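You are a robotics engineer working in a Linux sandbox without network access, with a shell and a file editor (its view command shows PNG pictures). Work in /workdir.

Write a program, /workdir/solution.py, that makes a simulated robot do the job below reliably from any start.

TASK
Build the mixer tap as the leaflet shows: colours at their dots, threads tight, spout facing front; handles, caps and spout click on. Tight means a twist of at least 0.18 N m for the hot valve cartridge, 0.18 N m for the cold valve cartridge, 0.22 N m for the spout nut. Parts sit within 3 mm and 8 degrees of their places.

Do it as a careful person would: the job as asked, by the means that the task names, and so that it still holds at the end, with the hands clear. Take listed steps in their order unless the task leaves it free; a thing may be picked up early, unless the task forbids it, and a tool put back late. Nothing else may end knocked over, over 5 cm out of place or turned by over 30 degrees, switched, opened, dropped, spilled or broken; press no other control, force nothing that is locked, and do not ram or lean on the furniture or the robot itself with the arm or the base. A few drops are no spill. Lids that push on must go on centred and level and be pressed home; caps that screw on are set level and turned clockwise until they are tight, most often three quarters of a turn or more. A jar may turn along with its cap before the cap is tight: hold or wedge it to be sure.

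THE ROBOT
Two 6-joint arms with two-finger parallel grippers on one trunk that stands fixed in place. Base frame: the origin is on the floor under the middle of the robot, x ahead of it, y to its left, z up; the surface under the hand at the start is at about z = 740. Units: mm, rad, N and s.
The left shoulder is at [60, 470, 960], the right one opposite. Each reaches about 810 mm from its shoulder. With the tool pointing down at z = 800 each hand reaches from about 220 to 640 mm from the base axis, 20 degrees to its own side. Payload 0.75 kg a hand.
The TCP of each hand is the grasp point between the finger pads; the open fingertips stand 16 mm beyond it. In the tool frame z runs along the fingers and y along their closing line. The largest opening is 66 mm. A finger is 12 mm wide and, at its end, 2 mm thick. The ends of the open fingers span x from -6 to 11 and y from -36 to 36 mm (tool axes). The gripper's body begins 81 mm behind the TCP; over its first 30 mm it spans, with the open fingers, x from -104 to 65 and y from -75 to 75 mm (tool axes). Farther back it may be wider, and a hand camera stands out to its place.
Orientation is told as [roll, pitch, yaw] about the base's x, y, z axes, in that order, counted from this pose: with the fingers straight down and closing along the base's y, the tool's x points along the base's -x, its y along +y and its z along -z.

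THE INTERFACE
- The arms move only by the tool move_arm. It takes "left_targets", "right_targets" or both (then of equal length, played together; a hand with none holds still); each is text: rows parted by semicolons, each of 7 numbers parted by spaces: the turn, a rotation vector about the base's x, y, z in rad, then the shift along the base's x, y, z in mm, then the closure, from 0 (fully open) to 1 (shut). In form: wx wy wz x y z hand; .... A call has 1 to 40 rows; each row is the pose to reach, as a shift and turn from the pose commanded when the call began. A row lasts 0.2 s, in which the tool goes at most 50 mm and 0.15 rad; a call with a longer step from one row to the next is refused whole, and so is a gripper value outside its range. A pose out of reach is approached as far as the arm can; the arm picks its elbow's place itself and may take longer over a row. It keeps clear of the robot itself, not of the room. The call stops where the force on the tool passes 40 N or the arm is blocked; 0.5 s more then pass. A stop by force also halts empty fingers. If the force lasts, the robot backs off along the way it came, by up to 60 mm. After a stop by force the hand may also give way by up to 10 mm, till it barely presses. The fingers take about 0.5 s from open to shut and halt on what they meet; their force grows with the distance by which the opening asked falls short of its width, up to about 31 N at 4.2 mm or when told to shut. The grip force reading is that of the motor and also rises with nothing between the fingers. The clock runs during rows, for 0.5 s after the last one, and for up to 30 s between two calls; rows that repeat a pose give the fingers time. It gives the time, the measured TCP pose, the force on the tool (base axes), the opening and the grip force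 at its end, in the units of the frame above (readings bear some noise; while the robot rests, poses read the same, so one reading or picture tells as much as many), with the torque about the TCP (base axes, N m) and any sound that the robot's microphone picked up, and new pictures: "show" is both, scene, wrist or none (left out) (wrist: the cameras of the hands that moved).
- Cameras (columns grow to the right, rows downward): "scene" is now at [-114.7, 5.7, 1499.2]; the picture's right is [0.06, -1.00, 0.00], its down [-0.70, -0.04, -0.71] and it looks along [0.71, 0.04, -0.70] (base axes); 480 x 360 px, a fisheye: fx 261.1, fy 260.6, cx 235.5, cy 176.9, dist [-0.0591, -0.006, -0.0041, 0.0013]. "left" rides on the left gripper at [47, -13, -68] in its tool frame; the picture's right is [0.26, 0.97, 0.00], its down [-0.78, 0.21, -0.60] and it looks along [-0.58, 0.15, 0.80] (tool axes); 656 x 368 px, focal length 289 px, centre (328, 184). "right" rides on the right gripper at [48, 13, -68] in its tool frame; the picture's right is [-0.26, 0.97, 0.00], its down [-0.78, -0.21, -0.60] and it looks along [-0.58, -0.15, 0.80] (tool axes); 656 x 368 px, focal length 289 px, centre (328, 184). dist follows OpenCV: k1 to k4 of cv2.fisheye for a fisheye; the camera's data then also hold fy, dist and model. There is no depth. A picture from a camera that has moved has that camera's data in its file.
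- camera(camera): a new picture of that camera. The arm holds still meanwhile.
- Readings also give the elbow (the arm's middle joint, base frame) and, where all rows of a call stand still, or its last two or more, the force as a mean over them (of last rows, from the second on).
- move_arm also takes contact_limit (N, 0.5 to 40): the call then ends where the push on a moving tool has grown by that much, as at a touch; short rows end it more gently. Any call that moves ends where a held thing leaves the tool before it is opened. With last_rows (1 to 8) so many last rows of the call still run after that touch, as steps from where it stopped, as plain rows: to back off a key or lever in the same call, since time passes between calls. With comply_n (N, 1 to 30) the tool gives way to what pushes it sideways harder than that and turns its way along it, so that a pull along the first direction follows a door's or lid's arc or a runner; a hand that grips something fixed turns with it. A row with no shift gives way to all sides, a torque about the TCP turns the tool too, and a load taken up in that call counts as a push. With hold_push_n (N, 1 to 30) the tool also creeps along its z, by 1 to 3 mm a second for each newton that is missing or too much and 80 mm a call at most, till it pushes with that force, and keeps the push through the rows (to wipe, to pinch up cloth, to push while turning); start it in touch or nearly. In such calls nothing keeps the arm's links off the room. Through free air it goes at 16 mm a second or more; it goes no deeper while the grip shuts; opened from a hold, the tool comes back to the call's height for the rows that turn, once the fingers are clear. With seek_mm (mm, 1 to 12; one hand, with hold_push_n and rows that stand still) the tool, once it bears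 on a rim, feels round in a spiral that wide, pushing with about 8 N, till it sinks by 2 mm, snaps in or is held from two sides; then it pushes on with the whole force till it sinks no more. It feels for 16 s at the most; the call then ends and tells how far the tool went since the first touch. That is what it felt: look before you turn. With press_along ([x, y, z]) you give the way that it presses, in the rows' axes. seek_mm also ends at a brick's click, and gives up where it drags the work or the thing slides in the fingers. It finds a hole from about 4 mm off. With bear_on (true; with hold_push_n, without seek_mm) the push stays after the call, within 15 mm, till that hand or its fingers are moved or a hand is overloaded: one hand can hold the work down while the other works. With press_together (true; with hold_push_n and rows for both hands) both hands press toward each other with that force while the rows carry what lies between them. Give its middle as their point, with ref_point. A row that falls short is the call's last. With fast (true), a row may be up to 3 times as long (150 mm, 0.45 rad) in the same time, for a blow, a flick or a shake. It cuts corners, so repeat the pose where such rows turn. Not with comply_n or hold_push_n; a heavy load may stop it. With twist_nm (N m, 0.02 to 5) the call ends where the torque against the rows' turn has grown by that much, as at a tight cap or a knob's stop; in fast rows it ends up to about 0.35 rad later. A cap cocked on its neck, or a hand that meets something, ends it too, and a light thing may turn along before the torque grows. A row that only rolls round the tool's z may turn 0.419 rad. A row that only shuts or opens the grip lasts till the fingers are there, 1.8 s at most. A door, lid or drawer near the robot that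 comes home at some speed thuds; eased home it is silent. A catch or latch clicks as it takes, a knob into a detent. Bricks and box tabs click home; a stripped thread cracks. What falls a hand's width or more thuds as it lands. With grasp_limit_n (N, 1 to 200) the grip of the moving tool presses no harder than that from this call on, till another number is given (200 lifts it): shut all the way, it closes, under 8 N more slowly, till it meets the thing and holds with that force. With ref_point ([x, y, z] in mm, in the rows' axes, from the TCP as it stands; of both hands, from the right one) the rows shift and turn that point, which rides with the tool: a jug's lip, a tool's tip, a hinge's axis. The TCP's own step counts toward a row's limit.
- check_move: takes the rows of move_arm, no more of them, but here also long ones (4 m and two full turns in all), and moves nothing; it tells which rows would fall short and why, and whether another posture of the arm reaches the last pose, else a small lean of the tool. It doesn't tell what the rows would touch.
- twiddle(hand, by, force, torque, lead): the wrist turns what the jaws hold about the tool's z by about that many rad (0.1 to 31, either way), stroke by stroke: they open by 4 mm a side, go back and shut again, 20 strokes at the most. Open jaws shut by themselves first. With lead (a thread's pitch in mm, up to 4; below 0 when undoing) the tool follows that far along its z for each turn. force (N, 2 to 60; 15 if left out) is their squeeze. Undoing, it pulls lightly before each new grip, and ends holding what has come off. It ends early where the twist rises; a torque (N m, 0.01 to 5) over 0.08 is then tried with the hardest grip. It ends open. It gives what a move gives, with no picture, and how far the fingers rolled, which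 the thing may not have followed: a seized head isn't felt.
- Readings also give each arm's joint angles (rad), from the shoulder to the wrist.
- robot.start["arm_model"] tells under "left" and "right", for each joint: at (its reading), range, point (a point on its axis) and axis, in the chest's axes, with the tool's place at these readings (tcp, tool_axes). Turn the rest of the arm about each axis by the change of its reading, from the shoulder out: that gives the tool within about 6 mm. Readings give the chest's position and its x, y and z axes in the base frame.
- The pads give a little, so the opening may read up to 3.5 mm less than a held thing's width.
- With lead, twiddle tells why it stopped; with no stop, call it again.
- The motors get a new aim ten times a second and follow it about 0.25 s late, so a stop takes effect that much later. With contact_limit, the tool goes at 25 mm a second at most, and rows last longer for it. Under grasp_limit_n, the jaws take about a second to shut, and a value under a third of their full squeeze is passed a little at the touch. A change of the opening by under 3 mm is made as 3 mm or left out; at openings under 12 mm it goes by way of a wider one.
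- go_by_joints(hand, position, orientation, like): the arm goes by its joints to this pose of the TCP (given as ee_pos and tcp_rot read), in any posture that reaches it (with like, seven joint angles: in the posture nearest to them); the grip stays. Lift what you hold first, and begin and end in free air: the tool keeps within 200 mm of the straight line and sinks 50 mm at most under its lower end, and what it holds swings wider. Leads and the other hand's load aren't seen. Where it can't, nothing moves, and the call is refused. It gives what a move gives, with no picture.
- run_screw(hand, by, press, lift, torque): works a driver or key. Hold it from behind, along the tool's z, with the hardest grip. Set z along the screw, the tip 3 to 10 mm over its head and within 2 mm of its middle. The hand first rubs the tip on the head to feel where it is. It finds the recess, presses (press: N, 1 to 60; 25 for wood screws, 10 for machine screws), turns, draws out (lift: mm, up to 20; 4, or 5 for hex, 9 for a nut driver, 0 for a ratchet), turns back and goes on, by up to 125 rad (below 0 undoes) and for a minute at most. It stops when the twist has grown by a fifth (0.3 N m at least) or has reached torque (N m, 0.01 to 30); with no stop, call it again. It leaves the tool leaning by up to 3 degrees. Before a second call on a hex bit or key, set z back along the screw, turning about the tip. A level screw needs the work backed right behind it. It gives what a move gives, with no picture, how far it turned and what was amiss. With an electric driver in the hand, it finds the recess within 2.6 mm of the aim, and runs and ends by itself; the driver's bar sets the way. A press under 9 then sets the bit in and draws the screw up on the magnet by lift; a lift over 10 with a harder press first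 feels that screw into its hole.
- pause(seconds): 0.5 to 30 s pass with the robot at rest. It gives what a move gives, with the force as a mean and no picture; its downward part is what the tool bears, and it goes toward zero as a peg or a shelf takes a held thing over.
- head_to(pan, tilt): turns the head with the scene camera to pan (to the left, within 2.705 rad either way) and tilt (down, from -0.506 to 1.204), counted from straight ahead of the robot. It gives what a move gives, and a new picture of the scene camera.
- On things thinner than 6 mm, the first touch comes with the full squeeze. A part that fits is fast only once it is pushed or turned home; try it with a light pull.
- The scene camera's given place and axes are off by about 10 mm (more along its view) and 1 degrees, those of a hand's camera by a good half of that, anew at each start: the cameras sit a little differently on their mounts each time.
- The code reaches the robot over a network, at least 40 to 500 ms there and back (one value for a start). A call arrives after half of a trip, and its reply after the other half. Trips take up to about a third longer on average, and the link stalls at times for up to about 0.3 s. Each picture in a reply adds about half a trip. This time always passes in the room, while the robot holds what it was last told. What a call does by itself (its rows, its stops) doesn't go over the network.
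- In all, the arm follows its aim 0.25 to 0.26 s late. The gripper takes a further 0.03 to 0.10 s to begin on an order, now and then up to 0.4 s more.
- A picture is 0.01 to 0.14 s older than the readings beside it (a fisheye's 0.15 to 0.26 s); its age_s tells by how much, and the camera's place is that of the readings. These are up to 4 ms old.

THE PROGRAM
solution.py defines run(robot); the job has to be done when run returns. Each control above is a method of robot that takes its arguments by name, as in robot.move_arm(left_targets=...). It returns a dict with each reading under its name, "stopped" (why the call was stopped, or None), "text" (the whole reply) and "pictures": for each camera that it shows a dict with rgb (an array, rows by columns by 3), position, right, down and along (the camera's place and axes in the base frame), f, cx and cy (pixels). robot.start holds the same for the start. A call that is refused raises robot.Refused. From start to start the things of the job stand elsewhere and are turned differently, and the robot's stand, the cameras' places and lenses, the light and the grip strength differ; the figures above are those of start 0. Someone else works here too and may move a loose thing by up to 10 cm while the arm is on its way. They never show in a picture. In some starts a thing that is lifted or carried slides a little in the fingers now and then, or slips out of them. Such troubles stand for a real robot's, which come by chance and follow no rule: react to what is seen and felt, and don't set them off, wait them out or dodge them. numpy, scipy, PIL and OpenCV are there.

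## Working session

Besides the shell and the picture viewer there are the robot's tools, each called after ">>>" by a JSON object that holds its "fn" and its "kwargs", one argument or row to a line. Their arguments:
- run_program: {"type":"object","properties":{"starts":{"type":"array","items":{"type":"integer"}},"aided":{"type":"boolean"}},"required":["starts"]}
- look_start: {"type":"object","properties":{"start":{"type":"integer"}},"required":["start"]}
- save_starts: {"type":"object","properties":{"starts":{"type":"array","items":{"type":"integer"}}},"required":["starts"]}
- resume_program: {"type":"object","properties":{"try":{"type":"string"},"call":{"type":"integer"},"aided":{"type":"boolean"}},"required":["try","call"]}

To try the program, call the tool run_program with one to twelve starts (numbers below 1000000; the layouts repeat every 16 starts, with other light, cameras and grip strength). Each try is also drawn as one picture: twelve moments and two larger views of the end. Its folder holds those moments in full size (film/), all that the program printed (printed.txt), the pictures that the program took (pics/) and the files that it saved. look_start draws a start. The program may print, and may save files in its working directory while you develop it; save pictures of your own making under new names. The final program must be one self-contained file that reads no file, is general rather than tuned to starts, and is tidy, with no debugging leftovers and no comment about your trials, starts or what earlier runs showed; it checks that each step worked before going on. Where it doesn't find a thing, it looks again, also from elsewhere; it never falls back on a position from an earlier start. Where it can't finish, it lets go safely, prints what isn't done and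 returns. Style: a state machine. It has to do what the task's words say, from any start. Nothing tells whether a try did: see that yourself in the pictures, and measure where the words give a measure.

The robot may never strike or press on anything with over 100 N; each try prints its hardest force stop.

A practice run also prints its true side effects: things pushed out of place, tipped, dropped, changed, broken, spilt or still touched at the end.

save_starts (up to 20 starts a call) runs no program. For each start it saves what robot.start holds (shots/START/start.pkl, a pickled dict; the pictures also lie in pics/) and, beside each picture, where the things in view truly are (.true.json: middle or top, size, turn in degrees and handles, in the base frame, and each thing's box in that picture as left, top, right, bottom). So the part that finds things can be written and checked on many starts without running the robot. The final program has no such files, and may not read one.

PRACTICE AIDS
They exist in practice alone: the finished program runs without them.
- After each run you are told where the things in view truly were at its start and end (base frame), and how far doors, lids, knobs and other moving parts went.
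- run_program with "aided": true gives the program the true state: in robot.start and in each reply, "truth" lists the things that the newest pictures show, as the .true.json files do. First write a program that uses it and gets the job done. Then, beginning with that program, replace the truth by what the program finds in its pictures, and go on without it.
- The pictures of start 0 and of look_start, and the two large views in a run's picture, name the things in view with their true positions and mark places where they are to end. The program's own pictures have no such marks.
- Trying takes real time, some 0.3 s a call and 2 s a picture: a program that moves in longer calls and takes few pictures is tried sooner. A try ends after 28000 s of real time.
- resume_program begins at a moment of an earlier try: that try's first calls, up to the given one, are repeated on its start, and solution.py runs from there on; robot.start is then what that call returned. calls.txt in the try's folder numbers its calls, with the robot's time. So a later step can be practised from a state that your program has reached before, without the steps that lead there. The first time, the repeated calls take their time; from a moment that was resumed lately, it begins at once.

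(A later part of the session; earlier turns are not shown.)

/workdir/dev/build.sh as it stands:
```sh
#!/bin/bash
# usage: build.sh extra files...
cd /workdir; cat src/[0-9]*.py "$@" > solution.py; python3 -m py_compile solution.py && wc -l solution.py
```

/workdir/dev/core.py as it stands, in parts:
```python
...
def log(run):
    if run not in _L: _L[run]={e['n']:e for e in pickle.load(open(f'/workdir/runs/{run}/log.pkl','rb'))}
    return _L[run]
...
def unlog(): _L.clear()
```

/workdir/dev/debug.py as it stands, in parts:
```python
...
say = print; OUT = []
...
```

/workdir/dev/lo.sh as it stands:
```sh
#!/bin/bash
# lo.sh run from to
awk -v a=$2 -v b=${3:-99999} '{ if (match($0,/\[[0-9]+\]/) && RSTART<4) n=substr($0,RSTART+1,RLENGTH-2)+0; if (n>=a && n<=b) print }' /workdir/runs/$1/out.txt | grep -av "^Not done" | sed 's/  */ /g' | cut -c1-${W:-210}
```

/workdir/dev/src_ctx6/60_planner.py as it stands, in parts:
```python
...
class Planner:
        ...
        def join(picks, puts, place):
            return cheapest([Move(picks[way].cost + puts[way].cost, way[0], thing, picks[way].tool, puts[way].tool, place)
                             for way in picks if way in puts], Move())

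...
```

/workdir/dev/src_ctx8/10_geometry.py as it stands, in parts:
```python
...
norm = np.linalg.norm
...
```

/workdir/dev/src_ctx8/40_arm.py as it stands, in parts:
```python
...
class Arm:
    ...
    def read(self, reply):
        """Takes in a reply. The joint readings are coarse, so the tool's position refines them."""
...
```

View /workdir/runs/053_start46/film.png

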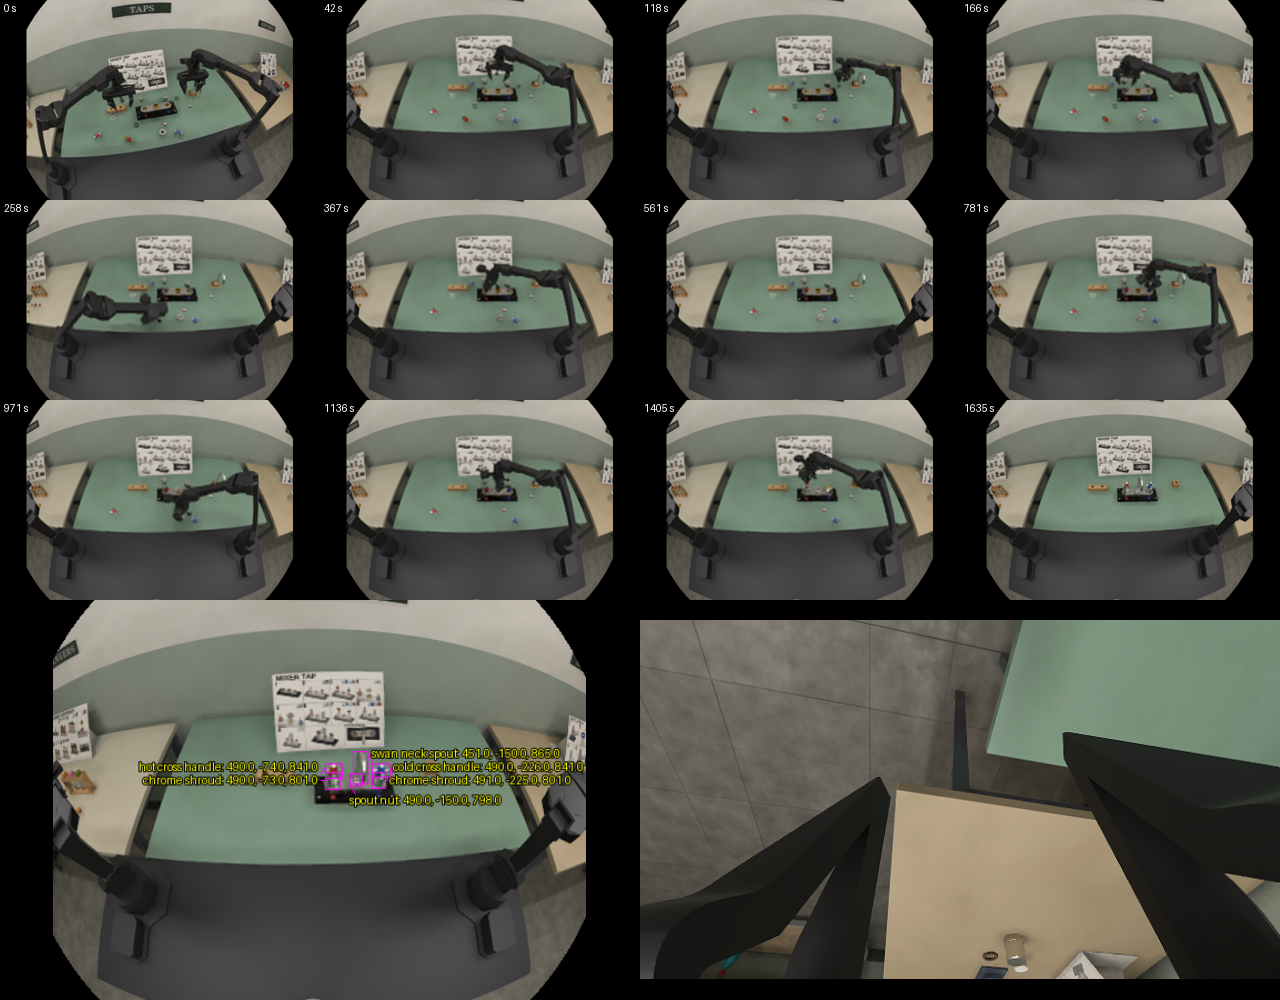

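```bash
cd /workdir; for d in runs/053*; do grep -a -B2 "NUDGE" $d/out.txt | grep -a "measured\|truth" | sed "s/array//g; s/  */ /g; s/'//g; s/valve seal, //g; s/\.0//g" | paste - - | sed "s/^/${d:14}/" | cut -c1-190; done; echo; W=170 dev/lo.sh 053_start49 695 725 | grep -av "fit see_body"; echo;  W=200 dev/lo.sh 053_start54 972 1012 | grep -av "fit see_body"
```

```text
45 measured seal (([-6.2, -2.4, 0. ]), ([-0.2, 2.2, 1.5]))	 truth [([505, -177, 743], 0, -157), ([540, 78, 792], 7, -78)]
45 measured seal (([-10.1, 5.6, -0. ]), ([2.3, 4. , 0.9]))	 truth [([542, -72, 792], 13, -96), ([540, 76, 790], 0, -81)]
46 measured seal (([-0.8, 1.2, -0. ]), ([1.6, 0.2, 0.7]))	 truth [([492, -74, 792], 6, 83)]
48 measured seal (([-2. , -2.8, 0. ]), ([ 0.4, -0.4, 0.7]))	 truth [([491, 23, 792], 5, 16)]
49 measured seal (([ 0.6, -3.8, -0. ]), ([-1.1, 0.2, 1.1]))	 truth [([489, -226, 792], 5, -85), ([490, -74, 790], 0, -62)]
51 measured seal (([-3.1, -0.3, 0. ]), ([ 0.9, -0.2, 0.6]))	 truth [([491, -26, 792], 5, -17)]
52 measured seal (([2.5, 2.8, 0. ]), ([ 1. , -0.7, 0.9]))	 truth [([491, 225, 792], 5, 104), ([604, 140, 743], 0, -167)]
53 measured seal (([1. , 1.6, 0. ]), ([ 1. , -0.4, 0.7]))	 truth [([296, 253, 743], 0, -82), ([491, 176, 792], 5, -84)]

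 [695] come foot [ -0.1 -0.8 106.3] tilt 0.2
 [696] fit see_held 0.93 76 r[ 0.3 -0.1 0.2] t[-0.6 -0.1 1.1]
 [698] sink foot [ 0.5 -0.1 104.3] tilt 0.2
 [700] settle foot [ -0.2 0. 102.1] tilt 0.2
 [704] sink foot [-0. 0.2 87.8] tilt 0.6
 [713] ~~ heard: snap
 [713] ~~ stopped in row 3 (right hand): the force on the tool passed its limit at 40 N (the readings are from after the stop); the commanded pose is now the measured one
INSERT: the right arm was stopped: stopped in row 3 (right hand): the force on the tool passed its limit at 40 N (the readings are from after the stop); the commanded pos
[713] t=1322 RECOVER red handle
[713] t=1322 RELEASE red handle
RECOVER: the right arm fell short
[718] t=1331 RECOVER red handle
[721] t=1334 INSPECT red handle
 [723] fit measure 0.92 62 r[-0.2 0. 0.5] t[ 0.1 0.1 -0.7]
 [725] fit measure 0.94 64 r[-0.1 0.2 0.6] t[ 0.2 -0.1 -1. ]
 measured red handle (array([-0.1, 0.1, 0.6]), array([ 0. , 0. , -0.7]))
 truth [('hot cross handle', [490.0, -74.0, 841.0], 0, 1.0), ('cold cross handle', [602.0, -363.0, 755.0], 0, 38.0)]
[725] t=1340 CHOOSE blue handle
 plan right 0.1 at [ 618. -340. 759.] pick h93 l-0 put h44 l0 to [ 506. -202. 828.] cpu 0.1
[725] t=1340 FETCH blue handle

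 [972] bear F-9 foot [ 89.2 -302.8 17.6] tilt 3.2
 [973] bear F-9 foot [ 89.5 -302.4 18.1] tilt 3.2
 [975] bear F-12 foot [ 89.2 -300.2 19.7] tilt 4.1
 [977] ~~ stopped in row 19 (right hand): the force on the tool passed its limit at 42 N (the readings are from after the stop); the commanded pose is now the measured one
FETCH: the right arm was stopped: stopped in row 19 (right hand): the force on the tool passed its limit at 42 N (the readings are from after the stop); the commanded pose is now the measured one
[977] t=1903 RECOVER spout
[980] t=1907 CARRY spout
 [982] fit see_held 0.79 118 r[ 0.6 -5.4 2. ] t[-6.7 -0.9 5.6]
[982] t=1911 INSERT spout
 [985] come foot [-0.1 -1.1 75.8] tilt 0.1
 [986] fit see_held 0.80 117 r[ 0.9 -5.8 2.4] t[-7.3 -0.8 5.7]
 [986] sink foot [-0.5 -2.2 75.3] tilt 0.7
 [987] settle foot [-0.4 -0.3 71.4] tilt 0.4
 [992] sink foot [ 0.5 2.8 60.9] tilt 0.8
INSERT: the spout does not go in
[992] t=1924 RECOVER spout
[993] t=1926 CARRY spout
 [995] fit see_held 0.80 117 r[ 0.9 -5.9 2.4] t[-6.9 -1. 5.6]
[995] t=1928 INSERT spout
 [999] come foot [ 0.2 0.1 75.8] tilt 0.0
 [1000] fit see_held 0.79 114 r[ 0.9 -5.9 2.3] t[-6.8 -1. 5.5]
 [1001] sink foot [-1.1 -0.9 71.9] tilt 0.5
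 [1003] settle foot [-0.6 -1.2 68.9] tilt 0.5
 [1010] sink foot [-0.9 -0.6 41.2] tilt 1.4
```

```bash
cd /workdir; W=170 dev/lo.sh 053_start50 64 96 | grep -av "fit see_body"; cd dev; python - <<'EOF'
from core import *
import re
for run in ['053_start50','053_start45','053_start46','053_start48','053_start49','053_start51','053_start52','053_start53']:
    L=log(run); txt=open(f'/workdir/runs/{run}/out.txt',errors='ignore').read()
    for m in re.finditer(r'\[(\d+)\] t=\d+ RELEASE seal',txt):
        a=int(m[1]); row=[]
        for n in range(a,a+10):
            e=L[n]; d=e['d']
            if e['name']!='move_arm': continue
            side='left' if 'left_targets' in e['kw'] else 'right'
            T=sorted([t for t in d.get('truth',[]) if 'seal' in t['name'] and t['centre'][2]>780],key=lambda t:norm(np.array(t['centre'])[:2]-d[side+'_ee_pos'][:2]))[:1]
            p=np.array(d[side+'_ee_pos'])
            if n==a: p0=p
            if n<a+9: row.append(f"{d[side+'_width']:.0f}:"+(' '.join(f'{int(c)%100}' for c in T[0]['centre'])+f"/{T[0]['tilt']}" if T else '?')+(f"(h{norm((p-p0)[:2]):.1f})" if norm((p-p0)[:2])>.8 else ''))
        say(run[9:],' | '.join(row))
    unlog()
EOF
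```

```text
[65] t=151 CHOOSE seal
 plan left 0.6 at [411. 348. 744.] pick h-20 l-10 put h69 l-10 to [467. 128. 790.] cpu 8.6
[65] t=151 FETCH seal
 [67] fit see_part 0.64 78 r[-0. -0.1 0.4] t[-0.7 0.1 1. ]
 [67] fit see_part 1.00 55 r[-0. -0.1 -0. ] t[-1.9 -0.2 -0.5]
 [72] come miss [ 0.3 -0.5 0.2] a0.2
 [73] close w 14.6
[74] t=174 CARRY seal
 [76] fit see_held 0.75 24 r[-0.1 -0.5 -0.4] t[-1.3 0.1 1. ]
[76] t=178 INSERT seal
 [79] come foot [ 0.4 0.1 55.7] tilt 0.1
 [80] fit see_held 0.88 29 r[ 0. -0.5 -0.1] t[-1.2 0.2 1.2]
 [80] sink foot [ 0.6 -0.1 55.6] tilt 0.1
 [81] settle foot [-1. 0.4 49.6] tilt 0.5
 [81] sink foot [-1. 0.4 49.6] tilt 0.5
[81] t=183 RELEASE seal
[90] t=195 INSPECT seal
 [92] fit measure 1.00 43 r[ -5. -11.2 0. ] t[-4.5 2.5 1.1]
 [94] fit measure 0.98 41 r[ -7.2 -10.3 0. ] t[-4.4 2.8 1. ]
 measured seal (array([ -5.3, -11.2, 0. ]), array([-4.4, 2.6, 0.7]))
INSPECT: the seal does not sit on the tap
[94] t=203 RECOVER seal
[96] t=206 SURVEY seal
50 15:89 27 94/2 | 14:88 26 94/2 | 17:89 26 94/1 | 22:88 26 93/2 | 25:86 28 91/13(h1.8) | 29:86 29 91/15(h2.3) | 33:86 29 91/15(h1.9) | 36:86 29 91/15(h1.6) | 40:86 29 91/15(h1.9)
50 15:91 26 94/0 | 15:90 27 94/1 | 17:90 27 94/0 | 22:90 27 94/0 | 25:90 27 93/2 | 29:90 27 90/0 | 32:90 27 90/0(h1.4) | 36:90 27 90/0(h1.4) | 39:90 27 90/0(h1.3)
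50 15:91 74 94/1 | 14:90 74 94/0 | 17:91 74 94/0 | 21:91 74 94/0 | 25:91 74 93/2 | 29:90 74 90/0 | 32:90 74 90/0(h0.9) | 36:90 74 90/0 | 40:90 74 90/0
45 15:40 77 94/0 | 15:40 76 94/0 | 19:40 77 94/0 | 23:39 78 93/4(h1.4) | 28:40 78 92/8(h1.3) | 32:40 78 92/7(h1.8) | 35:40 78 92/7(h1.8) | 40:40 78 92/7(h1.8) | 40:40 78 92/7(h26.4)
45 15:40 24 94/0 | 14:40 25 94/0 | 18:41 25 94/1 | 22:41 26 94/0(h1.2) | 23:42 26 94/3(h1.1) | 29:42 28 92/12(h1.9) | 32:42 28 92/13(h1.6) | 36:42 28 92/13(h1.4) | 39:42 28 92/13(h1.7)
46 15:91 27 94/1 | 15:92 27 95/0(h1.3) | 17:92 27 94/0(h1.6) | 22:92 27 94/0(h1.7) | 25:92 27 93/4(h1.5) | 29:92 26 92/6(h1.9) | 32:92 26 92/6(h2.0) | 36:92 26 92/6(h1.4) | 39:92 26 92/6(h1.4)
46 15:91 75 94/0 | 15:90 74 94/1 | 19:91 74 94/0(h0.9) | 24:91 74 94/0 | 27:91 74 92/3 | 31:90 74 90/0 | 36:90 74 90/0 | 40:90 74 90/0(h0.9) | 40:90 74 90/0(h6.9)
48 14:90 76 94/0 | 14:91 76 94/1 | 18:91 75 94/0(h1.0) | 22:91 75 94/0(h1.0) | 25:91 75 93/6(h0.9) | 29:90 76 90/0(h0.9) | 32:90 76 90/0(h0.9) | 36:90 76 90/0 | 40:90 76 90/0
48 14:91 23 94/0 | 14:91 24 94/0(h0.8) | 17:91 24 94/0(h0.9) | 15:91 24 95/1(h0.9) | 26:91 23 93/5(h1.9) | 29:91 23 92/6(h1.2) | 33:91 23 92/5(h1.0) | 36:91 23 92/5(h2.6) | 40:91 23 92/5(h2.3)
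49 14:90 26 94/1 | 14:90 26 94/1 | 18:90 26 94/1 | 22:90 26 94/0 | 25:90 26 93/1 | 29:90 26 90/0 | 32:90 26 90/0 | 36:90 26 90/0 | 40:90 26 90/0
49 14:90 74 94/1 | 14:90 73 94/1 | 18:89 73 94/0(h1.2) | 21:87 74 93/2(h1.9) | 23:88 75 92/7(h1.2) | 28:88 74 92/6(h1.3) | 33:89 74 92/5(h0.8) | 36:89 74 92/5(h1.2) | 40:89 74 92/5(h1.1)
51 14:90 25 94/1 | 14:89 25 94/1 | 17:89 25 94/0 | 22:89 25 93/0 | 25:90 25 92/5(h1.1) | 29:90 25 90/0(h1.0) | 32:90 25 90/0(h0.9) | 36:90 25 90/0(h1.0) | 40:90 25 90/0(h0.8)
51 14:90 74 94/0 | 14:90 74 94/0 | 17:91 74 94/0 | 22:91 73 94/0 | 25:92 73 93/5(h1.6) | 29:92 73 92/6(h1.5) | 32:91 74 92/5 | 36:91 74 92/5 | 39:91 74 92/5(h1.0)
52 14:90 26 94/1 | 14:91 26 94/1 | 18:91 26 94/1 | 21:91 25 94/0 | 25:92 25 93/8(h0.9) | 29:91 25 92/6(h0.9) | 32:91 25 92/5(h0.9) | 36:91 25 92/5(h1.0) | 40:91 25 92/5(h1.0)
52 15:91 74 94/1 | 14:90 74 94/1 | 18:90 74 94/0 | 21:90 73 93/0 | 25:90 74 93/0 | 29:90 74 90/0 | 32:90 74 90/0 | 36:90 74 90/0 | 40:90 74 90/0
53 14:91 75 94/0 | 14:91 75 94/0 | 16:91 74 94/0(h1.4) | 22:91 74 94/0(h1.6) | 26:91 76 92/7(h1.6) | 29:91 76 92/5(h1.9) | 33:91 76 92/5(h2.1) | 36:91 76 92/5(h2.5) | 40:91 76 92/5(h2.6)
53 14:90 23 94/1 | 15:91 23 94/1 | 19:91 23 94/0 | 23:91 23 94/0 | 27:91 24 92/4 | 31:90 24 90/0 | 36:90 24 90/0 | 40:90 24 90/0 | 40:90 24 90/0(h13.4)
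```

```bash
cd /workdir; ls; wc -l src/*.py; cat dev/b.sh; cat dev/extra.py; grep -n "def let_go" -A25 src/*.py
```

```text
__pycache__
dev
list_truth.py
pics
runs
shots
solution.py
src
start0
  142 src/10_geometry.py
  282 src/20_vision.py
  230 src/30_models.py
  287 src/40_arm.py
  187 src/50_bench.py
  242 src/60_planner.py
  471 src/70_job.py
 1841 total
#!/bin/bash
# usage: b.sh [run n] ; extra python in dev/extra.py
cd /workdir; if [ -n "$1" ]; then echo "RESUME = ('$1', $2)" > /tmp/res.py; else echo "RESUME = None" > /tmp/res.py; fi
touch dev/extra.py; dev/build.sh dev/debug.py /tmp/res.py dev/main.py dev/extra.py
CAP[0] = 3300
src/70_job.py:352:    def let_go(self, place):
src/70_job.py-353-        """Opens the fingers, by degrees where the part is squashed, so that it does not spring away."""
src/70_job.py-354-        arm, part = self.arm, self.move.thing
src/70_job.py-355-        arm.relax()
src/70_job.py-356-        for opening in np.linspace(arm.width, part.kind.opening, 2 + int(abs(part.kind.grip.width - arm.width) / 2.5))[1:]:
src/70_job.py-357-            arm.set_fingers(opening)
src/70_job.py-358-        part.place, self.held = place, None
src/70_job.py-359-        self.bench.things.append(part)
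src/70_job.py-360-        arm.glide(self.approach(arm.tool))
src/70_job.py-361-
src/70_job.py-362-    # ------------------------------------------------------------ looking
src/70_job.py-363-
src/70_job.py-364-    def overview(self):
src/70_job.py-365-        return plan_view(self.robot.head_to(pan=0, tilt=.9)['pictures']['scene'])
src/70_job.py-366-
src/70_job.py-367-    def visit(self, arms, target, distance, swing):
src/70_job.py-368-        """Takes a picture of a place from about that distance."""
src/70_job.py-369-        for farther in 1, 1.15, 1.3, 1.5:
src/70_job.py-370-            choices = {arm: self.planner().vantage(arm, target, distance * farther, swing) for arm in arms}
src/70_job.py-371-            arm = min(arms, key=lambda arm: choices[arm].cost - 1.5 * (arm is self.arm))
src/70_job.py-372-            if choices[arm].tool is not None:
src/70_job.py-373-                self.use(arm)
src/70_job.py-374-                arm.opening = OPENING
src/70_job.py-375-                self.travel(choices[arm].tool)
src/70_job.py-376-                return arm.look()
src/70_job.py-377-        raise Setback('no hand can look at a place')
```

```bash
cd /workdir; cat src/70_job.py
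```

```text
# ---------------------------------------------------------------- the job

# Heights of a part's foot: where it is clear of the tap, where it must be in line, where it rests, where it is home.
Step = namedtuple('Step', 'name y clear entry rest home')
SCREWED = {'red cartridge': .18, 'blue cartridge': .18, 'nut': .22}
CLICKED = ('handle', 'cap', 'spout')
THREAD_TURN = 18.7
ATTEMPTS = 15


def leaflet_steps(hot):
    ports = {'red': hot, 'blue': -hot}.items()
    return [*(Step('seal', y, 49.4, 49.4, 49.7, 46.2) for _, y in ports),
            *(Step(colour + ' cartridge', y, 53.2, 49.4, 43.3, 38.3) for colour, y in ports),
            Step('gland ring', 0, 60.2, 60.2, 57.5, 57.8),
            Step('nut', 0, 63.3, 63.3, 53.8, 47.8),
            *(Step('shroud', y, 99.6, 63.5, 41.5, 41.5) for _, y in ports),
            *(Step(colour + ' handle', y, 99.6, 99.6, 87.5, 86) for colour, y in ports),
            *(Step(colour + ' cap', y, 115.5, 115.5, 112, 110) for colour, y in ports),
            Step('spout', 0, 68.5, 68.5, 44.5, 43)]


State = Enum('State', 'BEGIN SURVEY CHOOSE FETCH CARRY INSERT RELEASE LAY_DOWN SCREW NUDGE INSPECT RECOVER FINISH END')


class Job:
    """The state machine. Each state is a method that does its work and names the next state."""

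    def __init__(self, robot):
        self.robot = robot
        self.arms = [Arm(robot, 'left'), Arm(robot, 'right')]
        self.bench = None
        self.steps = leaflet_steps(PORT)
        self.arm = self.move = self.held = self.gripped = self.origin = None
        self.start_step()

    def start_step(self):
        self.shunned, self.setbacks, self.fixes, self.misses, self.daring = [], 0, 0, 0, 0
        self.placed, self.turned, self.fast = None, 0.0, False

    def run(self, state=State.BEGIN):
        while state != State.END:
            try:
                state = getattr(self, state.name.lower())()
            except (Setback, self.robot.Refused) as setback:
                print(f'{state.name}: {setback}')
                self.setbacks += 1
                state = State.END if state == State.FINISH else State.FINISH if self.setbacks > 2 * ATTEMPTS else State.RECOVER

    # ------------------------------------------------------------ the states

    def begin(self):
        for arm in self.arms:
            arm.anchor(arm.joints_for(park_pose(arm)))
        self.bench = Bench(*self.overview())
        self.steps = leaflet_steps(self.bench.hot)
        for arm in self.arms:
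            self.calibrate(arm)
        self.scout(self.bench.named('stand')[0].middle, 0)
        return State.SURVEY

    def survey(self):
        """Finds the parts that are missing: the head camera gives clues, and the hand cameras follow them up."""
        self.use(None)
        bench, overview = self.bench, self.overview()
        bench.review(*overview)
        shaded = [apply(bench.body.place, [x, y, 0]) for x in (-90, 90) for y in (-130, 0, 130)]
        for swing in 0, 45, -45:
            known = len(bench.things)
            for spot in sorted(bench.clues(*overview) + shaded * bool(swing), key=lambda spot: -spot[1]):
                if bench.missing() and all(norm((thing.middle - spot)[:2]) > 30 for thing in bench.things[known:]):
                    self.scout(spot, (swing + wrap(23 * self.setbacks, 60)) * DEG)
        if not [thing for thing in bench.loose() if thing.name == self.step.name]:
            raise Setback(f'the {self.step.name} was not found')
        return State.CHOOSE

    def choose(self):
        """Plans the next move: of a part that the growing tap would shut in, or else of the step's own part."""
        self.move = self.rescue()
        parts = [thing for thing in self.bench.loose() if thing.name == self.step.name]
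        parts = [part for part in parts if norm((part.middle - self.seat(0)[:3, 3])[:2]) < 30] or parts
        if not self.move.arm and not parts:
            return State.SURVEY
        if not self.move.arm:
            self.move = self.best_move(parts, self.step, direct=parts[0].on_table or parts[0].name not in RINGS)
        if not self.move.arm:
            self.bench.forget([part.middle for part in parts], 100)
            raise Setback(f'neither hand can get the {self.step.name} to its place')
        return State.FETCH

    def fetch(self):
        arm, part, pick = self.move.arm, self.move.thing, self.move.pick
        self.use(arm)
        arm.opening = self.planner(part).opening(pick, part)
        self.travel(self.approach(pick))
        view, believed, planned = arm.look(), part.place, self.planner(part).crowding(arm, pick, part)
        self.see_fixtures(view)
        if not self.see_part(view, part):
            if not self.fast:
                self.bench.things.remove(part)
            raise Setback(f'the {part.name} is not where it was')
        shift = twist_of(part.place @ inv(believed), part.middle)
        pick = part.place @ inv(believed) @ pick
        if norm(shift[3:]) > 6 or norm(shift[:3]) > 12 * DEG or self.planner(part).crowding(arm, pick, part) > planned + 2.5:
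            return State.CHOOSE
        arm.come(pick, apply(inv(pick), part.middle))
        arm.close(part.kind.grip)
        self.gripped, arm.snapped = Thing(part.name, inv(arm.tool) @ part.place), False
        self.gripped.place[1, 3] -= self.gripped.middle[1]
        self.held, self.origin, self.daring, self.misses = self.gripped, part.place, 0, 0
        self.bench.things.remove(part)
        if self.fast or part.name == 'spout' and upright(part.place):
            tilt = np.r_[np.cross(part.place[:3, 2], UP), 0, 0, 0]
            arm.draw(displacement(tilt, apply(part.place, 15 * UP)) @ arm.tool, self.tip, 32)
        self.placed, self.fast = None, False
        arm.glide(raised(arm.tool, 25))
        return State.CARRY if self.move.fits else State.LAY_DOWN

    def carry(self):
        self.travel(peering(self.arm, self.aim(self.step.clear + 22)))
        view = self.arm.look()
        self.see_held(view)
        if not self.see_body(view):
            raise Setback("the tap's body was not seen")
        return State.INSERT

    def insert(self):
        arm, step = self.arm, self.step
        hover = step.entry + 2.5 + 2 * norm(self.move.put[:2, 2])
        if norm(turn_of(arm.tool @ inv(self.aim(0)))) > 10 * DEG:
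            self.travel(self.aim(step.clear + 22))
        arm.come(self.aim(hover + 4), self.tip, 1)
        view = arm.look()
        self.see_held(view)
        self.see_body(view, reach=0)
        arm.sink(self.aim(hover + 3), self.tip)
        arm.settle(self.aim(hover), self.tip, .5)
        if arm.sink(self.aim(step.rest), self.tip) > max(3.5, (step.entry - step.rest) / 2):
            raise Setback(f'the {step.name} does not go in')
        if step.name.endswith(CLICKED):
            arm.press(self.tip, 33)
            if not arm.snapped:
                raise Setback(f'the {step.name} does not click')
        return State.RELEASE

    def release(self):
        self.placed, self.turned, self.fast = self.move.thing, 0.0, self.step.name.endswith(CLICKED)
        self.let_go(self.seat(self.step.rest if self.step.name in SCREWED else self.step.home))
        return State.INSPECT

    def lay_down(self):
        arm, target = self.arm, self.move.target
        self.travel(seated(self.held, raised(target, 50), self.move.put))
        self.see_held(arm.look())
        tool = seated(self.held, target, self.move.put)
        tool = raised(tool, max(0, TABLE + 1 - apply(tool, fingers(arm.width))[:, 2].min()))
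        arm.come(raised(tool, 8), self.held.middle, 1.5)
        arm.sink(tool, self.held.middle)
        self.let_go(target)
        self.setbacks += 1
        if self.setbacks >= ATTEMPTS:
            return State.FINISH
        if self.move.thing.name in self.bench.dropped:
            self.bench.things.remove(self.move.thing)
            return State.SURVEY
        return State.CHOOSE

    def screw(self):
        part, step = self.placed, self.step
        _, arm, lean, turns = self.planner(part).stroke(part)
        if not arm:
            raise Setback(f'neither hand can turn the {part.name}')
        self.use(arm)
        arm.opening = part.kind.opening
        self.travel(self.approach(grasp(part.kind, part.place, turns[0], lean)))
        self.see_body(arm.look())
        firm = 0
        while firm < 3:
            if self.turned > 2 * THREAD_TURN:
                raise Setback(f'the {part.name} does not get tight')
            start = grasp(part.kind, part.place, turns[0], lean)
            point = apply(inv(start), part.middle)
            arm.come(raised(start, 1), point, 1.2)
            arm.close(part.kind.grip)
            low, last = arm.miss(start, point)[2], 0
            for last in range(2, len(turns), 2):
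                self.turned += 2 * NOTCH
                part.place = self.seat(np.interp(self.turned, [0, THREAD_TURN], [step.rest, step.home]))
                tools = [raised(grasp(part.kind, part.place, turn, lean), low) for turn in turns[last - 1:last + 1]]
                arm.bear(tools, point, 3 if self.turned < 7 else 0, 1)
                if self.turned > .85 * THREAD_TURN:
                    margin = np.interp(self.turned - THREAD_TURN, [5, 12], [.07, .02])
                    slipping = norm(arm.miss(tools[-1], point)[:2]) > 5
                    firm += (arm.twist > SCREWED[part.name] + margin) + 2 * slipping
                if firm >= 3:
                    break
            arm.set_fingers(part.kind.opening)
            if firm < 3:
                arm.follow([arm.joints_for(raised(grasp(part.kind, part.place, turn, lean), 8))
                            for turn in turns[last::-1]])
        part.place, self.fast = self.seat(step.home), True
        arm.glide(self.approach(arm.tool))
        return State.INSPECT

    def nudge(self):
        """Centres a ring that hangs on its collar, by a light pinch that takes in the round seat under it."""
        ring, seat = self.placed, Thing(self.step.name, self.seat(self.step.home - 4))
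        _, arm, _, tool, *_ = self.planner(ring).pinch(seat, ring.middle - seat.middle)
        if not arm:
            raise Setback(f'neither hand can centre the {ring.name}')
        self.use(arm)
        arm.opening = ring.kind.opening + 4
        self.travel(self.approach(tool))
        self.see_body(arm.look())
        arm.come(tool, apply(inv(tool), seat.middle))
        arm.set_fingers(0, grasp_limit_n=6)
        arm.set_fingers(ring.kind.opening + 4)
        ring.place = self.seat(self.step.home)
        arm.glide(self.approach(arm.tool))
        return State.INSPECT

    def inspect(self):
        """Checks that the part sits where it was put."""
        part = self.placed
        error = self.measure(part)
        if error is None and not self.fast:
            self.placed = None
            self.bench.things.remove(part)
            self.bench.dropped.add(part.name)
            raise Setback(f'the {part.name} is not on the tap')
        if error is not None:
            aside, above, found = norm(error[3:5]), error[5], displacement(error, part.middle) @ part.place
            amiss = max(aside, 2 * above) > 1.1 + self.fixes / 5 if part.name in RINGS else max(aside, abs(above)) > 3
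            if (amiss or norm(error[:2]) > 6 * DEG) and not self.fast:
                part.place, self.fixes = found, self.fixes + 1
                if part.name in RINGS and aside < 5 and self.fixes % 3:
                    return State.NUDGE
                self.placed = None
                raise Setback(f'the {part.name} does not sit on the tap')
            if abs(error[2]) > 4 * DEG and self.fixes < 3:
                part.place, self.fixes = found, self.fixes + 1
                return State.CHOOSE
        if part.name in SCREWED and not self.fast:
            return State.SCREW
        part.fitted = True
        self.steps.pop(0)
        self.start_step()
        return State.CHOOSE if self.steps else State.FINISH

    def recover(self):
        """Gets the hand free, and takes up the step again."""
        arm = self.arm
        if not self.bench or not all(arm.calibrated for arm in self.arms):
            return State.BEGIN if self.setbacks < 3 else State.FINISH
        if self.move and self.move.arm:
            self.shunned.append(self.move.put if self.held else self.move.pick)
        if self.held and (self.fast or arm.snapped and self.step.name.endswith(CLICKED)):
            self.release()
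        if self.held and not arm.holds(self.held.kind.grip):
            self.bench.dropped.add(self.held.name)
            self.held = None
        if arm:
            if not self.held and arm.width > 1:
                arm.set_fingers(max(arm.opening, min(arm.width + 14, OPENING)))
            if arm.tool[2, 3] < TABLE + 200:
                arm.glide(raised(arm.tool if self.held else self.approach(arm.tool), 45))
            for each in self.arms if arm.adrift else ():
                each.anchor(each.q)
        if self.held:
            self.misses += 1
            if self.move.fits and self.misses < 4:
                return State.CARRY
            self.move = self.move._replace(put=self.move.pick, target=self.origin, fits=False)
            return State.LAY_DOWN
        return State.FINISH if self.setbacks >= ATTEMPTS else State.INSPECT if self.placed else State.SURVEY

    def finish(self):
        for step in self.steps:
            print(f'Not done: the {step.name}')
        if self.held:
            self.arm.glide(seated(self.held, self.origin, self.move.pick))
            self.let_go(self.origin)
        self.use(None)
        return State.END

    # ------------------------------------------------------------ planning

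    def best_move(self, parts, step, direct=True):
        """The cheapest move of one of some parts. Where there is none, the hand may come nearer to things."""
        for spacing, self.daring in (10, 0), (4, 0), (4, 2), (4, 4):
            move = cheapest([self.planner(part).move(part, self.seat(step.rest, step), self.bench.free_spots(part),
                                                     spacing, direct) for part in parts], Move())
            if move.arm and (spacing < 10 or move.cost < 6 + RELAY_COST * (not move.fits)):
                break
        return move

    def rescue(self):
        """A move that brings a part forward which would be hard to get at when its turn comes, if there is one."""
        for part in self.bench.loose():
            turn = max(index for index, step in enumerate(self.steps) if step.name == part.name)
            if part.handy or not turn:
                continue
            self.daring = 0
            now, later = self.planner(part), self.planner(part)
            later.things = [thing for thing in now.things if thing.name not in [step.name for step in self.steps[:turn]]]
            later.things += [Thing(step.name, self.seat(step.home, step)) for step in self.steps[:turn]]
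            cost = later.ease(part)
            part.handy = cost < RELAY_COST + 1
            if not part.handy and now.ease(part) + RELAY_COST <= cost:
                move = self.best_move([part], self.steps[turn], direct=False)
                if move.arm:
                    return move
        return Move()

    # ------------------------------------------------------------ moving

    @property
    def step(self):
        return self.steps[0]

    def seat(self, height, step=None):
        return self.bench.body.place @ pose([0, (step or self.step).y, height])

    @property
    def tip(self):
        """The point of the held part that has to find its way: its foot, or the hole in a shroud's top."""
        return apply(self.held.place, UP * (38 if self.held.name == 'shroud' else 0))

    def aim(self, height):
        """The tool pose that has the held part's foot at a height over its seat."""
        return seated(self.held, self.seat(height), self.move.put)

    def planner(self, but=None):
        uncharted = [] if all(arm.calibrated for arm in self.arms) else [Thing('uncharted', pose([500, 0, TABLE]))]
        return Planner([thing for thing in self.bench.things if thing is not but] + uncharted,
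                       self.arms, self.shunned, self.daring)

    def use(self, arm):
        """Lets one arm work, with the other one out of its way."""
        if self.arm and self.arm is not arm:
            self.travel(park_pose(self.arm))
        self.arm = arm

    def approach(self, tool):
        starts = [self.planner().approach(self.arm, tool, self.arm.opening, room) for room in (14, 9, 4)]
        return next((start for start in starts if start is not None), raised(tool, 40))

    def travel(self, goal):
        load = apply(self.held.place, self.held.kind.corners) if self.held else NO_LOAD
        self.arm.follow(self.planner().way(self.arm, goal, load))

    def let_go(self, place):
        """Opens the fingers, by degrees where the part is squashed, so that it does not spring away."""
        arm, part = self.arm, self.move.thing
        arm.relax()
        for opening in np.linspace(arm.width, part.kind.opening, 2 + int(abs(part.kind.grip.width - arm.width) / 2.5))[1:]:
            arm.set_fingers(opening)
        part.place, self.held = place, None
        self.bench.things.append(part)
        arm.glide(self.approach(arm.tool))

    # ------------------------------------------------------------ looking

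    def overview(self):
        return plan_view(self.robot.head_to(pan=0, tilt=.9)['pictures']['scene'])

    def visit(self, arms, target, distance, swing):
        """Takes a picture of a place from about that distance."""
        for farther in 1, 1.15, 1.3, 1.5:
            choices = {arm: self.planner().vantage(arm, target, distance * farther, swing) for arm in arms}
            arm = min(arms, key=lambda arm: choices[arm].cost - 1.5 * (arm is self.arm))
            if choices[arm].tool is not None:
                self.use(arm)
                arm.opening = OPENING
                self.travel(choices[arm].tool)
                return arm.look()
        raise Setback('no hand can look at a place')

    def calibrate(self, arm):
        """Learns the camera's colours, its mount and the arm's errors from views of the tap's body."""
        body, fingers_seen = self.bench.body, False
        for swing in np.array([0, 35, -35, 15, -15]) * DEG:
            view = self.visit([arm], body.middle, 330, swing)
            arm.gain = arm.gain * table_gain(view.rgb[self.bench.bare(view, arm.camera)])
            fingers_seen = fingers_seen or arm.find_own_fingers(arm.look())
            if fingers_seen and self.see_body(arm.look(), reach=70, turns=np.arange(-9, 10, 3) * DEG):
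                break
        else:
            raise Setback(f'the {arm.side} camera did not find its fingers and the body')
        arm.calibrated = True
        for swing in np.array([45, -45]) * DEG:
            self.see_body(self.visit([arm], body.middle, 250, swing), reach=20)

    def scout(self, spot, swing):
        view = self.visit(self.arms, spot, 190 if self.bench.dropped else 230, swing)
        self.see_fixtures(view)
        self.bench.discover(view, self.arm.camera)

    def masked(self, view, but):
        """The view without the pixels in which other things, or what is held, may hide a thing."""
        view, camera = copy.copy(view), self.arm.camera
        others = [thing for thing in self.bench.things if thing is not but and
                  (but is self.bench.body or norm(apply(camera, thing.middle)) < norm(apply(camera, but.middle)))]
        shells = [shape for thing in others if thing is not self.bench.body for shape in thing.shells()]
        view.hidden = view.hidden | view.cover(shells, camera, 3)
        if self.held:
            view.hidden |= view.cover(self.held.shells(), self.arm.eye, 5)
        return view

    def see_body(self, view, **search):
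        body = self.bench.body
        return self.arm.sight(self.masked(view, body), body.shapes(self.arm.camera), body.middle, **search) is not None

    def see_fixtures(self, view):
        self.see_body(view)
        for thing in self.bench.things:
            if thing.name in ('block', 'stand', 'spout') and view.shows(apply(self.arm.camera, thing.middle)):
                self.see_part(view, thing)

    def see_part(self, view, part):
        """Finds a thing near its believed place and corrects that. Tells whether it was found."""
        shift = self.arm.sight(self.masked(view, part), part.shapes(self.arm.camera), part.middle, leeway(part, 5), 24,
                               .4 if part.name in self.bench.dropped else .5, spins=spins(part))
        if shift is not None:
            part.place = shift @ part.place
        return shift is not None

    def measure(self, part):
        """The twist that takes a part on the tap from its believed place to its true one, or None if it is not seen."""
        spin = np.r_[UP * (part.kind.symmetry != ROUND) * 10 * DEG, 0, 0, 0]
        expected = spread([2, 2, .01], 2) + np.outer(spin, spin) + 4 * slides(part).T @ slides(part)
        starts = [*spins(part), *3 * slides(part), *7 * slides(part)]
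        weights, twists = [], []
        for swing in np.array([50, -50, 0, 90, -90]) * DEG:
            view = self.visit([self.arm] if self.arm else self.arms, part.middle, 170, swing)
            camera = self.arm.camera if self.see_body(view) else None
            if camera is not None:
                match = locate(self.masked(view, part), part.shapes(camera, True), camera, part.middle, expected, 12,
                               spins=starts)
                if match.share > .6 and match.count > 15:
                    weights.append(inv(uncertainty(match, camera, part.middle, part.kind.extent) + spread(0, .2)))
                    twists.append(weights[-1] @ match.twist)
            if len(weights) == 2:
                return np.linalg.solve(sum(weights), sum(twists))
        return None

    def see_held(self, view):
        """Corrects the held part's place in the hand."""
        part, eye = self.gripped, self.arm.eye
        if not self.arm.holds(part.kind.grip):
            raise Setback(f'the {part.name} has left the fingers')
        spin = np.r_[part.place[:3, 2] * (part.kind.symmetry != ROUND) * 8 * DEG, 0, 0, 0]
        tall = part.name == 'spout'
        expected = spread([.4, 3 if tall else 1.5, .4], [1.2, .4, 1.2]) + np.outer(spin, spin)
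        shapes = moved(part.shapes(eye, True), np.diag([1, part.kind.grip.squash, 1, 1]))
        swings = [np.array([0, angle * DEG, 0, 0, 0, 0]) for angle in (-12, -8, -5, -2.5, 2.5, 5, 8, 12) if tall]
        match = locate(view, shapes, eye, part.middle, 9 * expected, 30, spins=spins(part) + swings, enough=.7 if tall else .85)
        if match.share > .55:
            noise = uncertainty(match, eye, part.middle, part.kind.extent)
            if match.twist @ np.linalg.solve(expected + noise, match.twist) > 12:
                expected = 20 * expected
            twist = expected @ np.linalg.solve(expected + noise, match.twist)
            self.held = Thing(part.name, displacement(twist, part.middle) @ part.place)


def park_pose(arm):
    return pose([170, 690 * arm.sign, 1080], attitude(1.1 * arm.sign, 0))


def run(robot):
    Job(robot).run()
```

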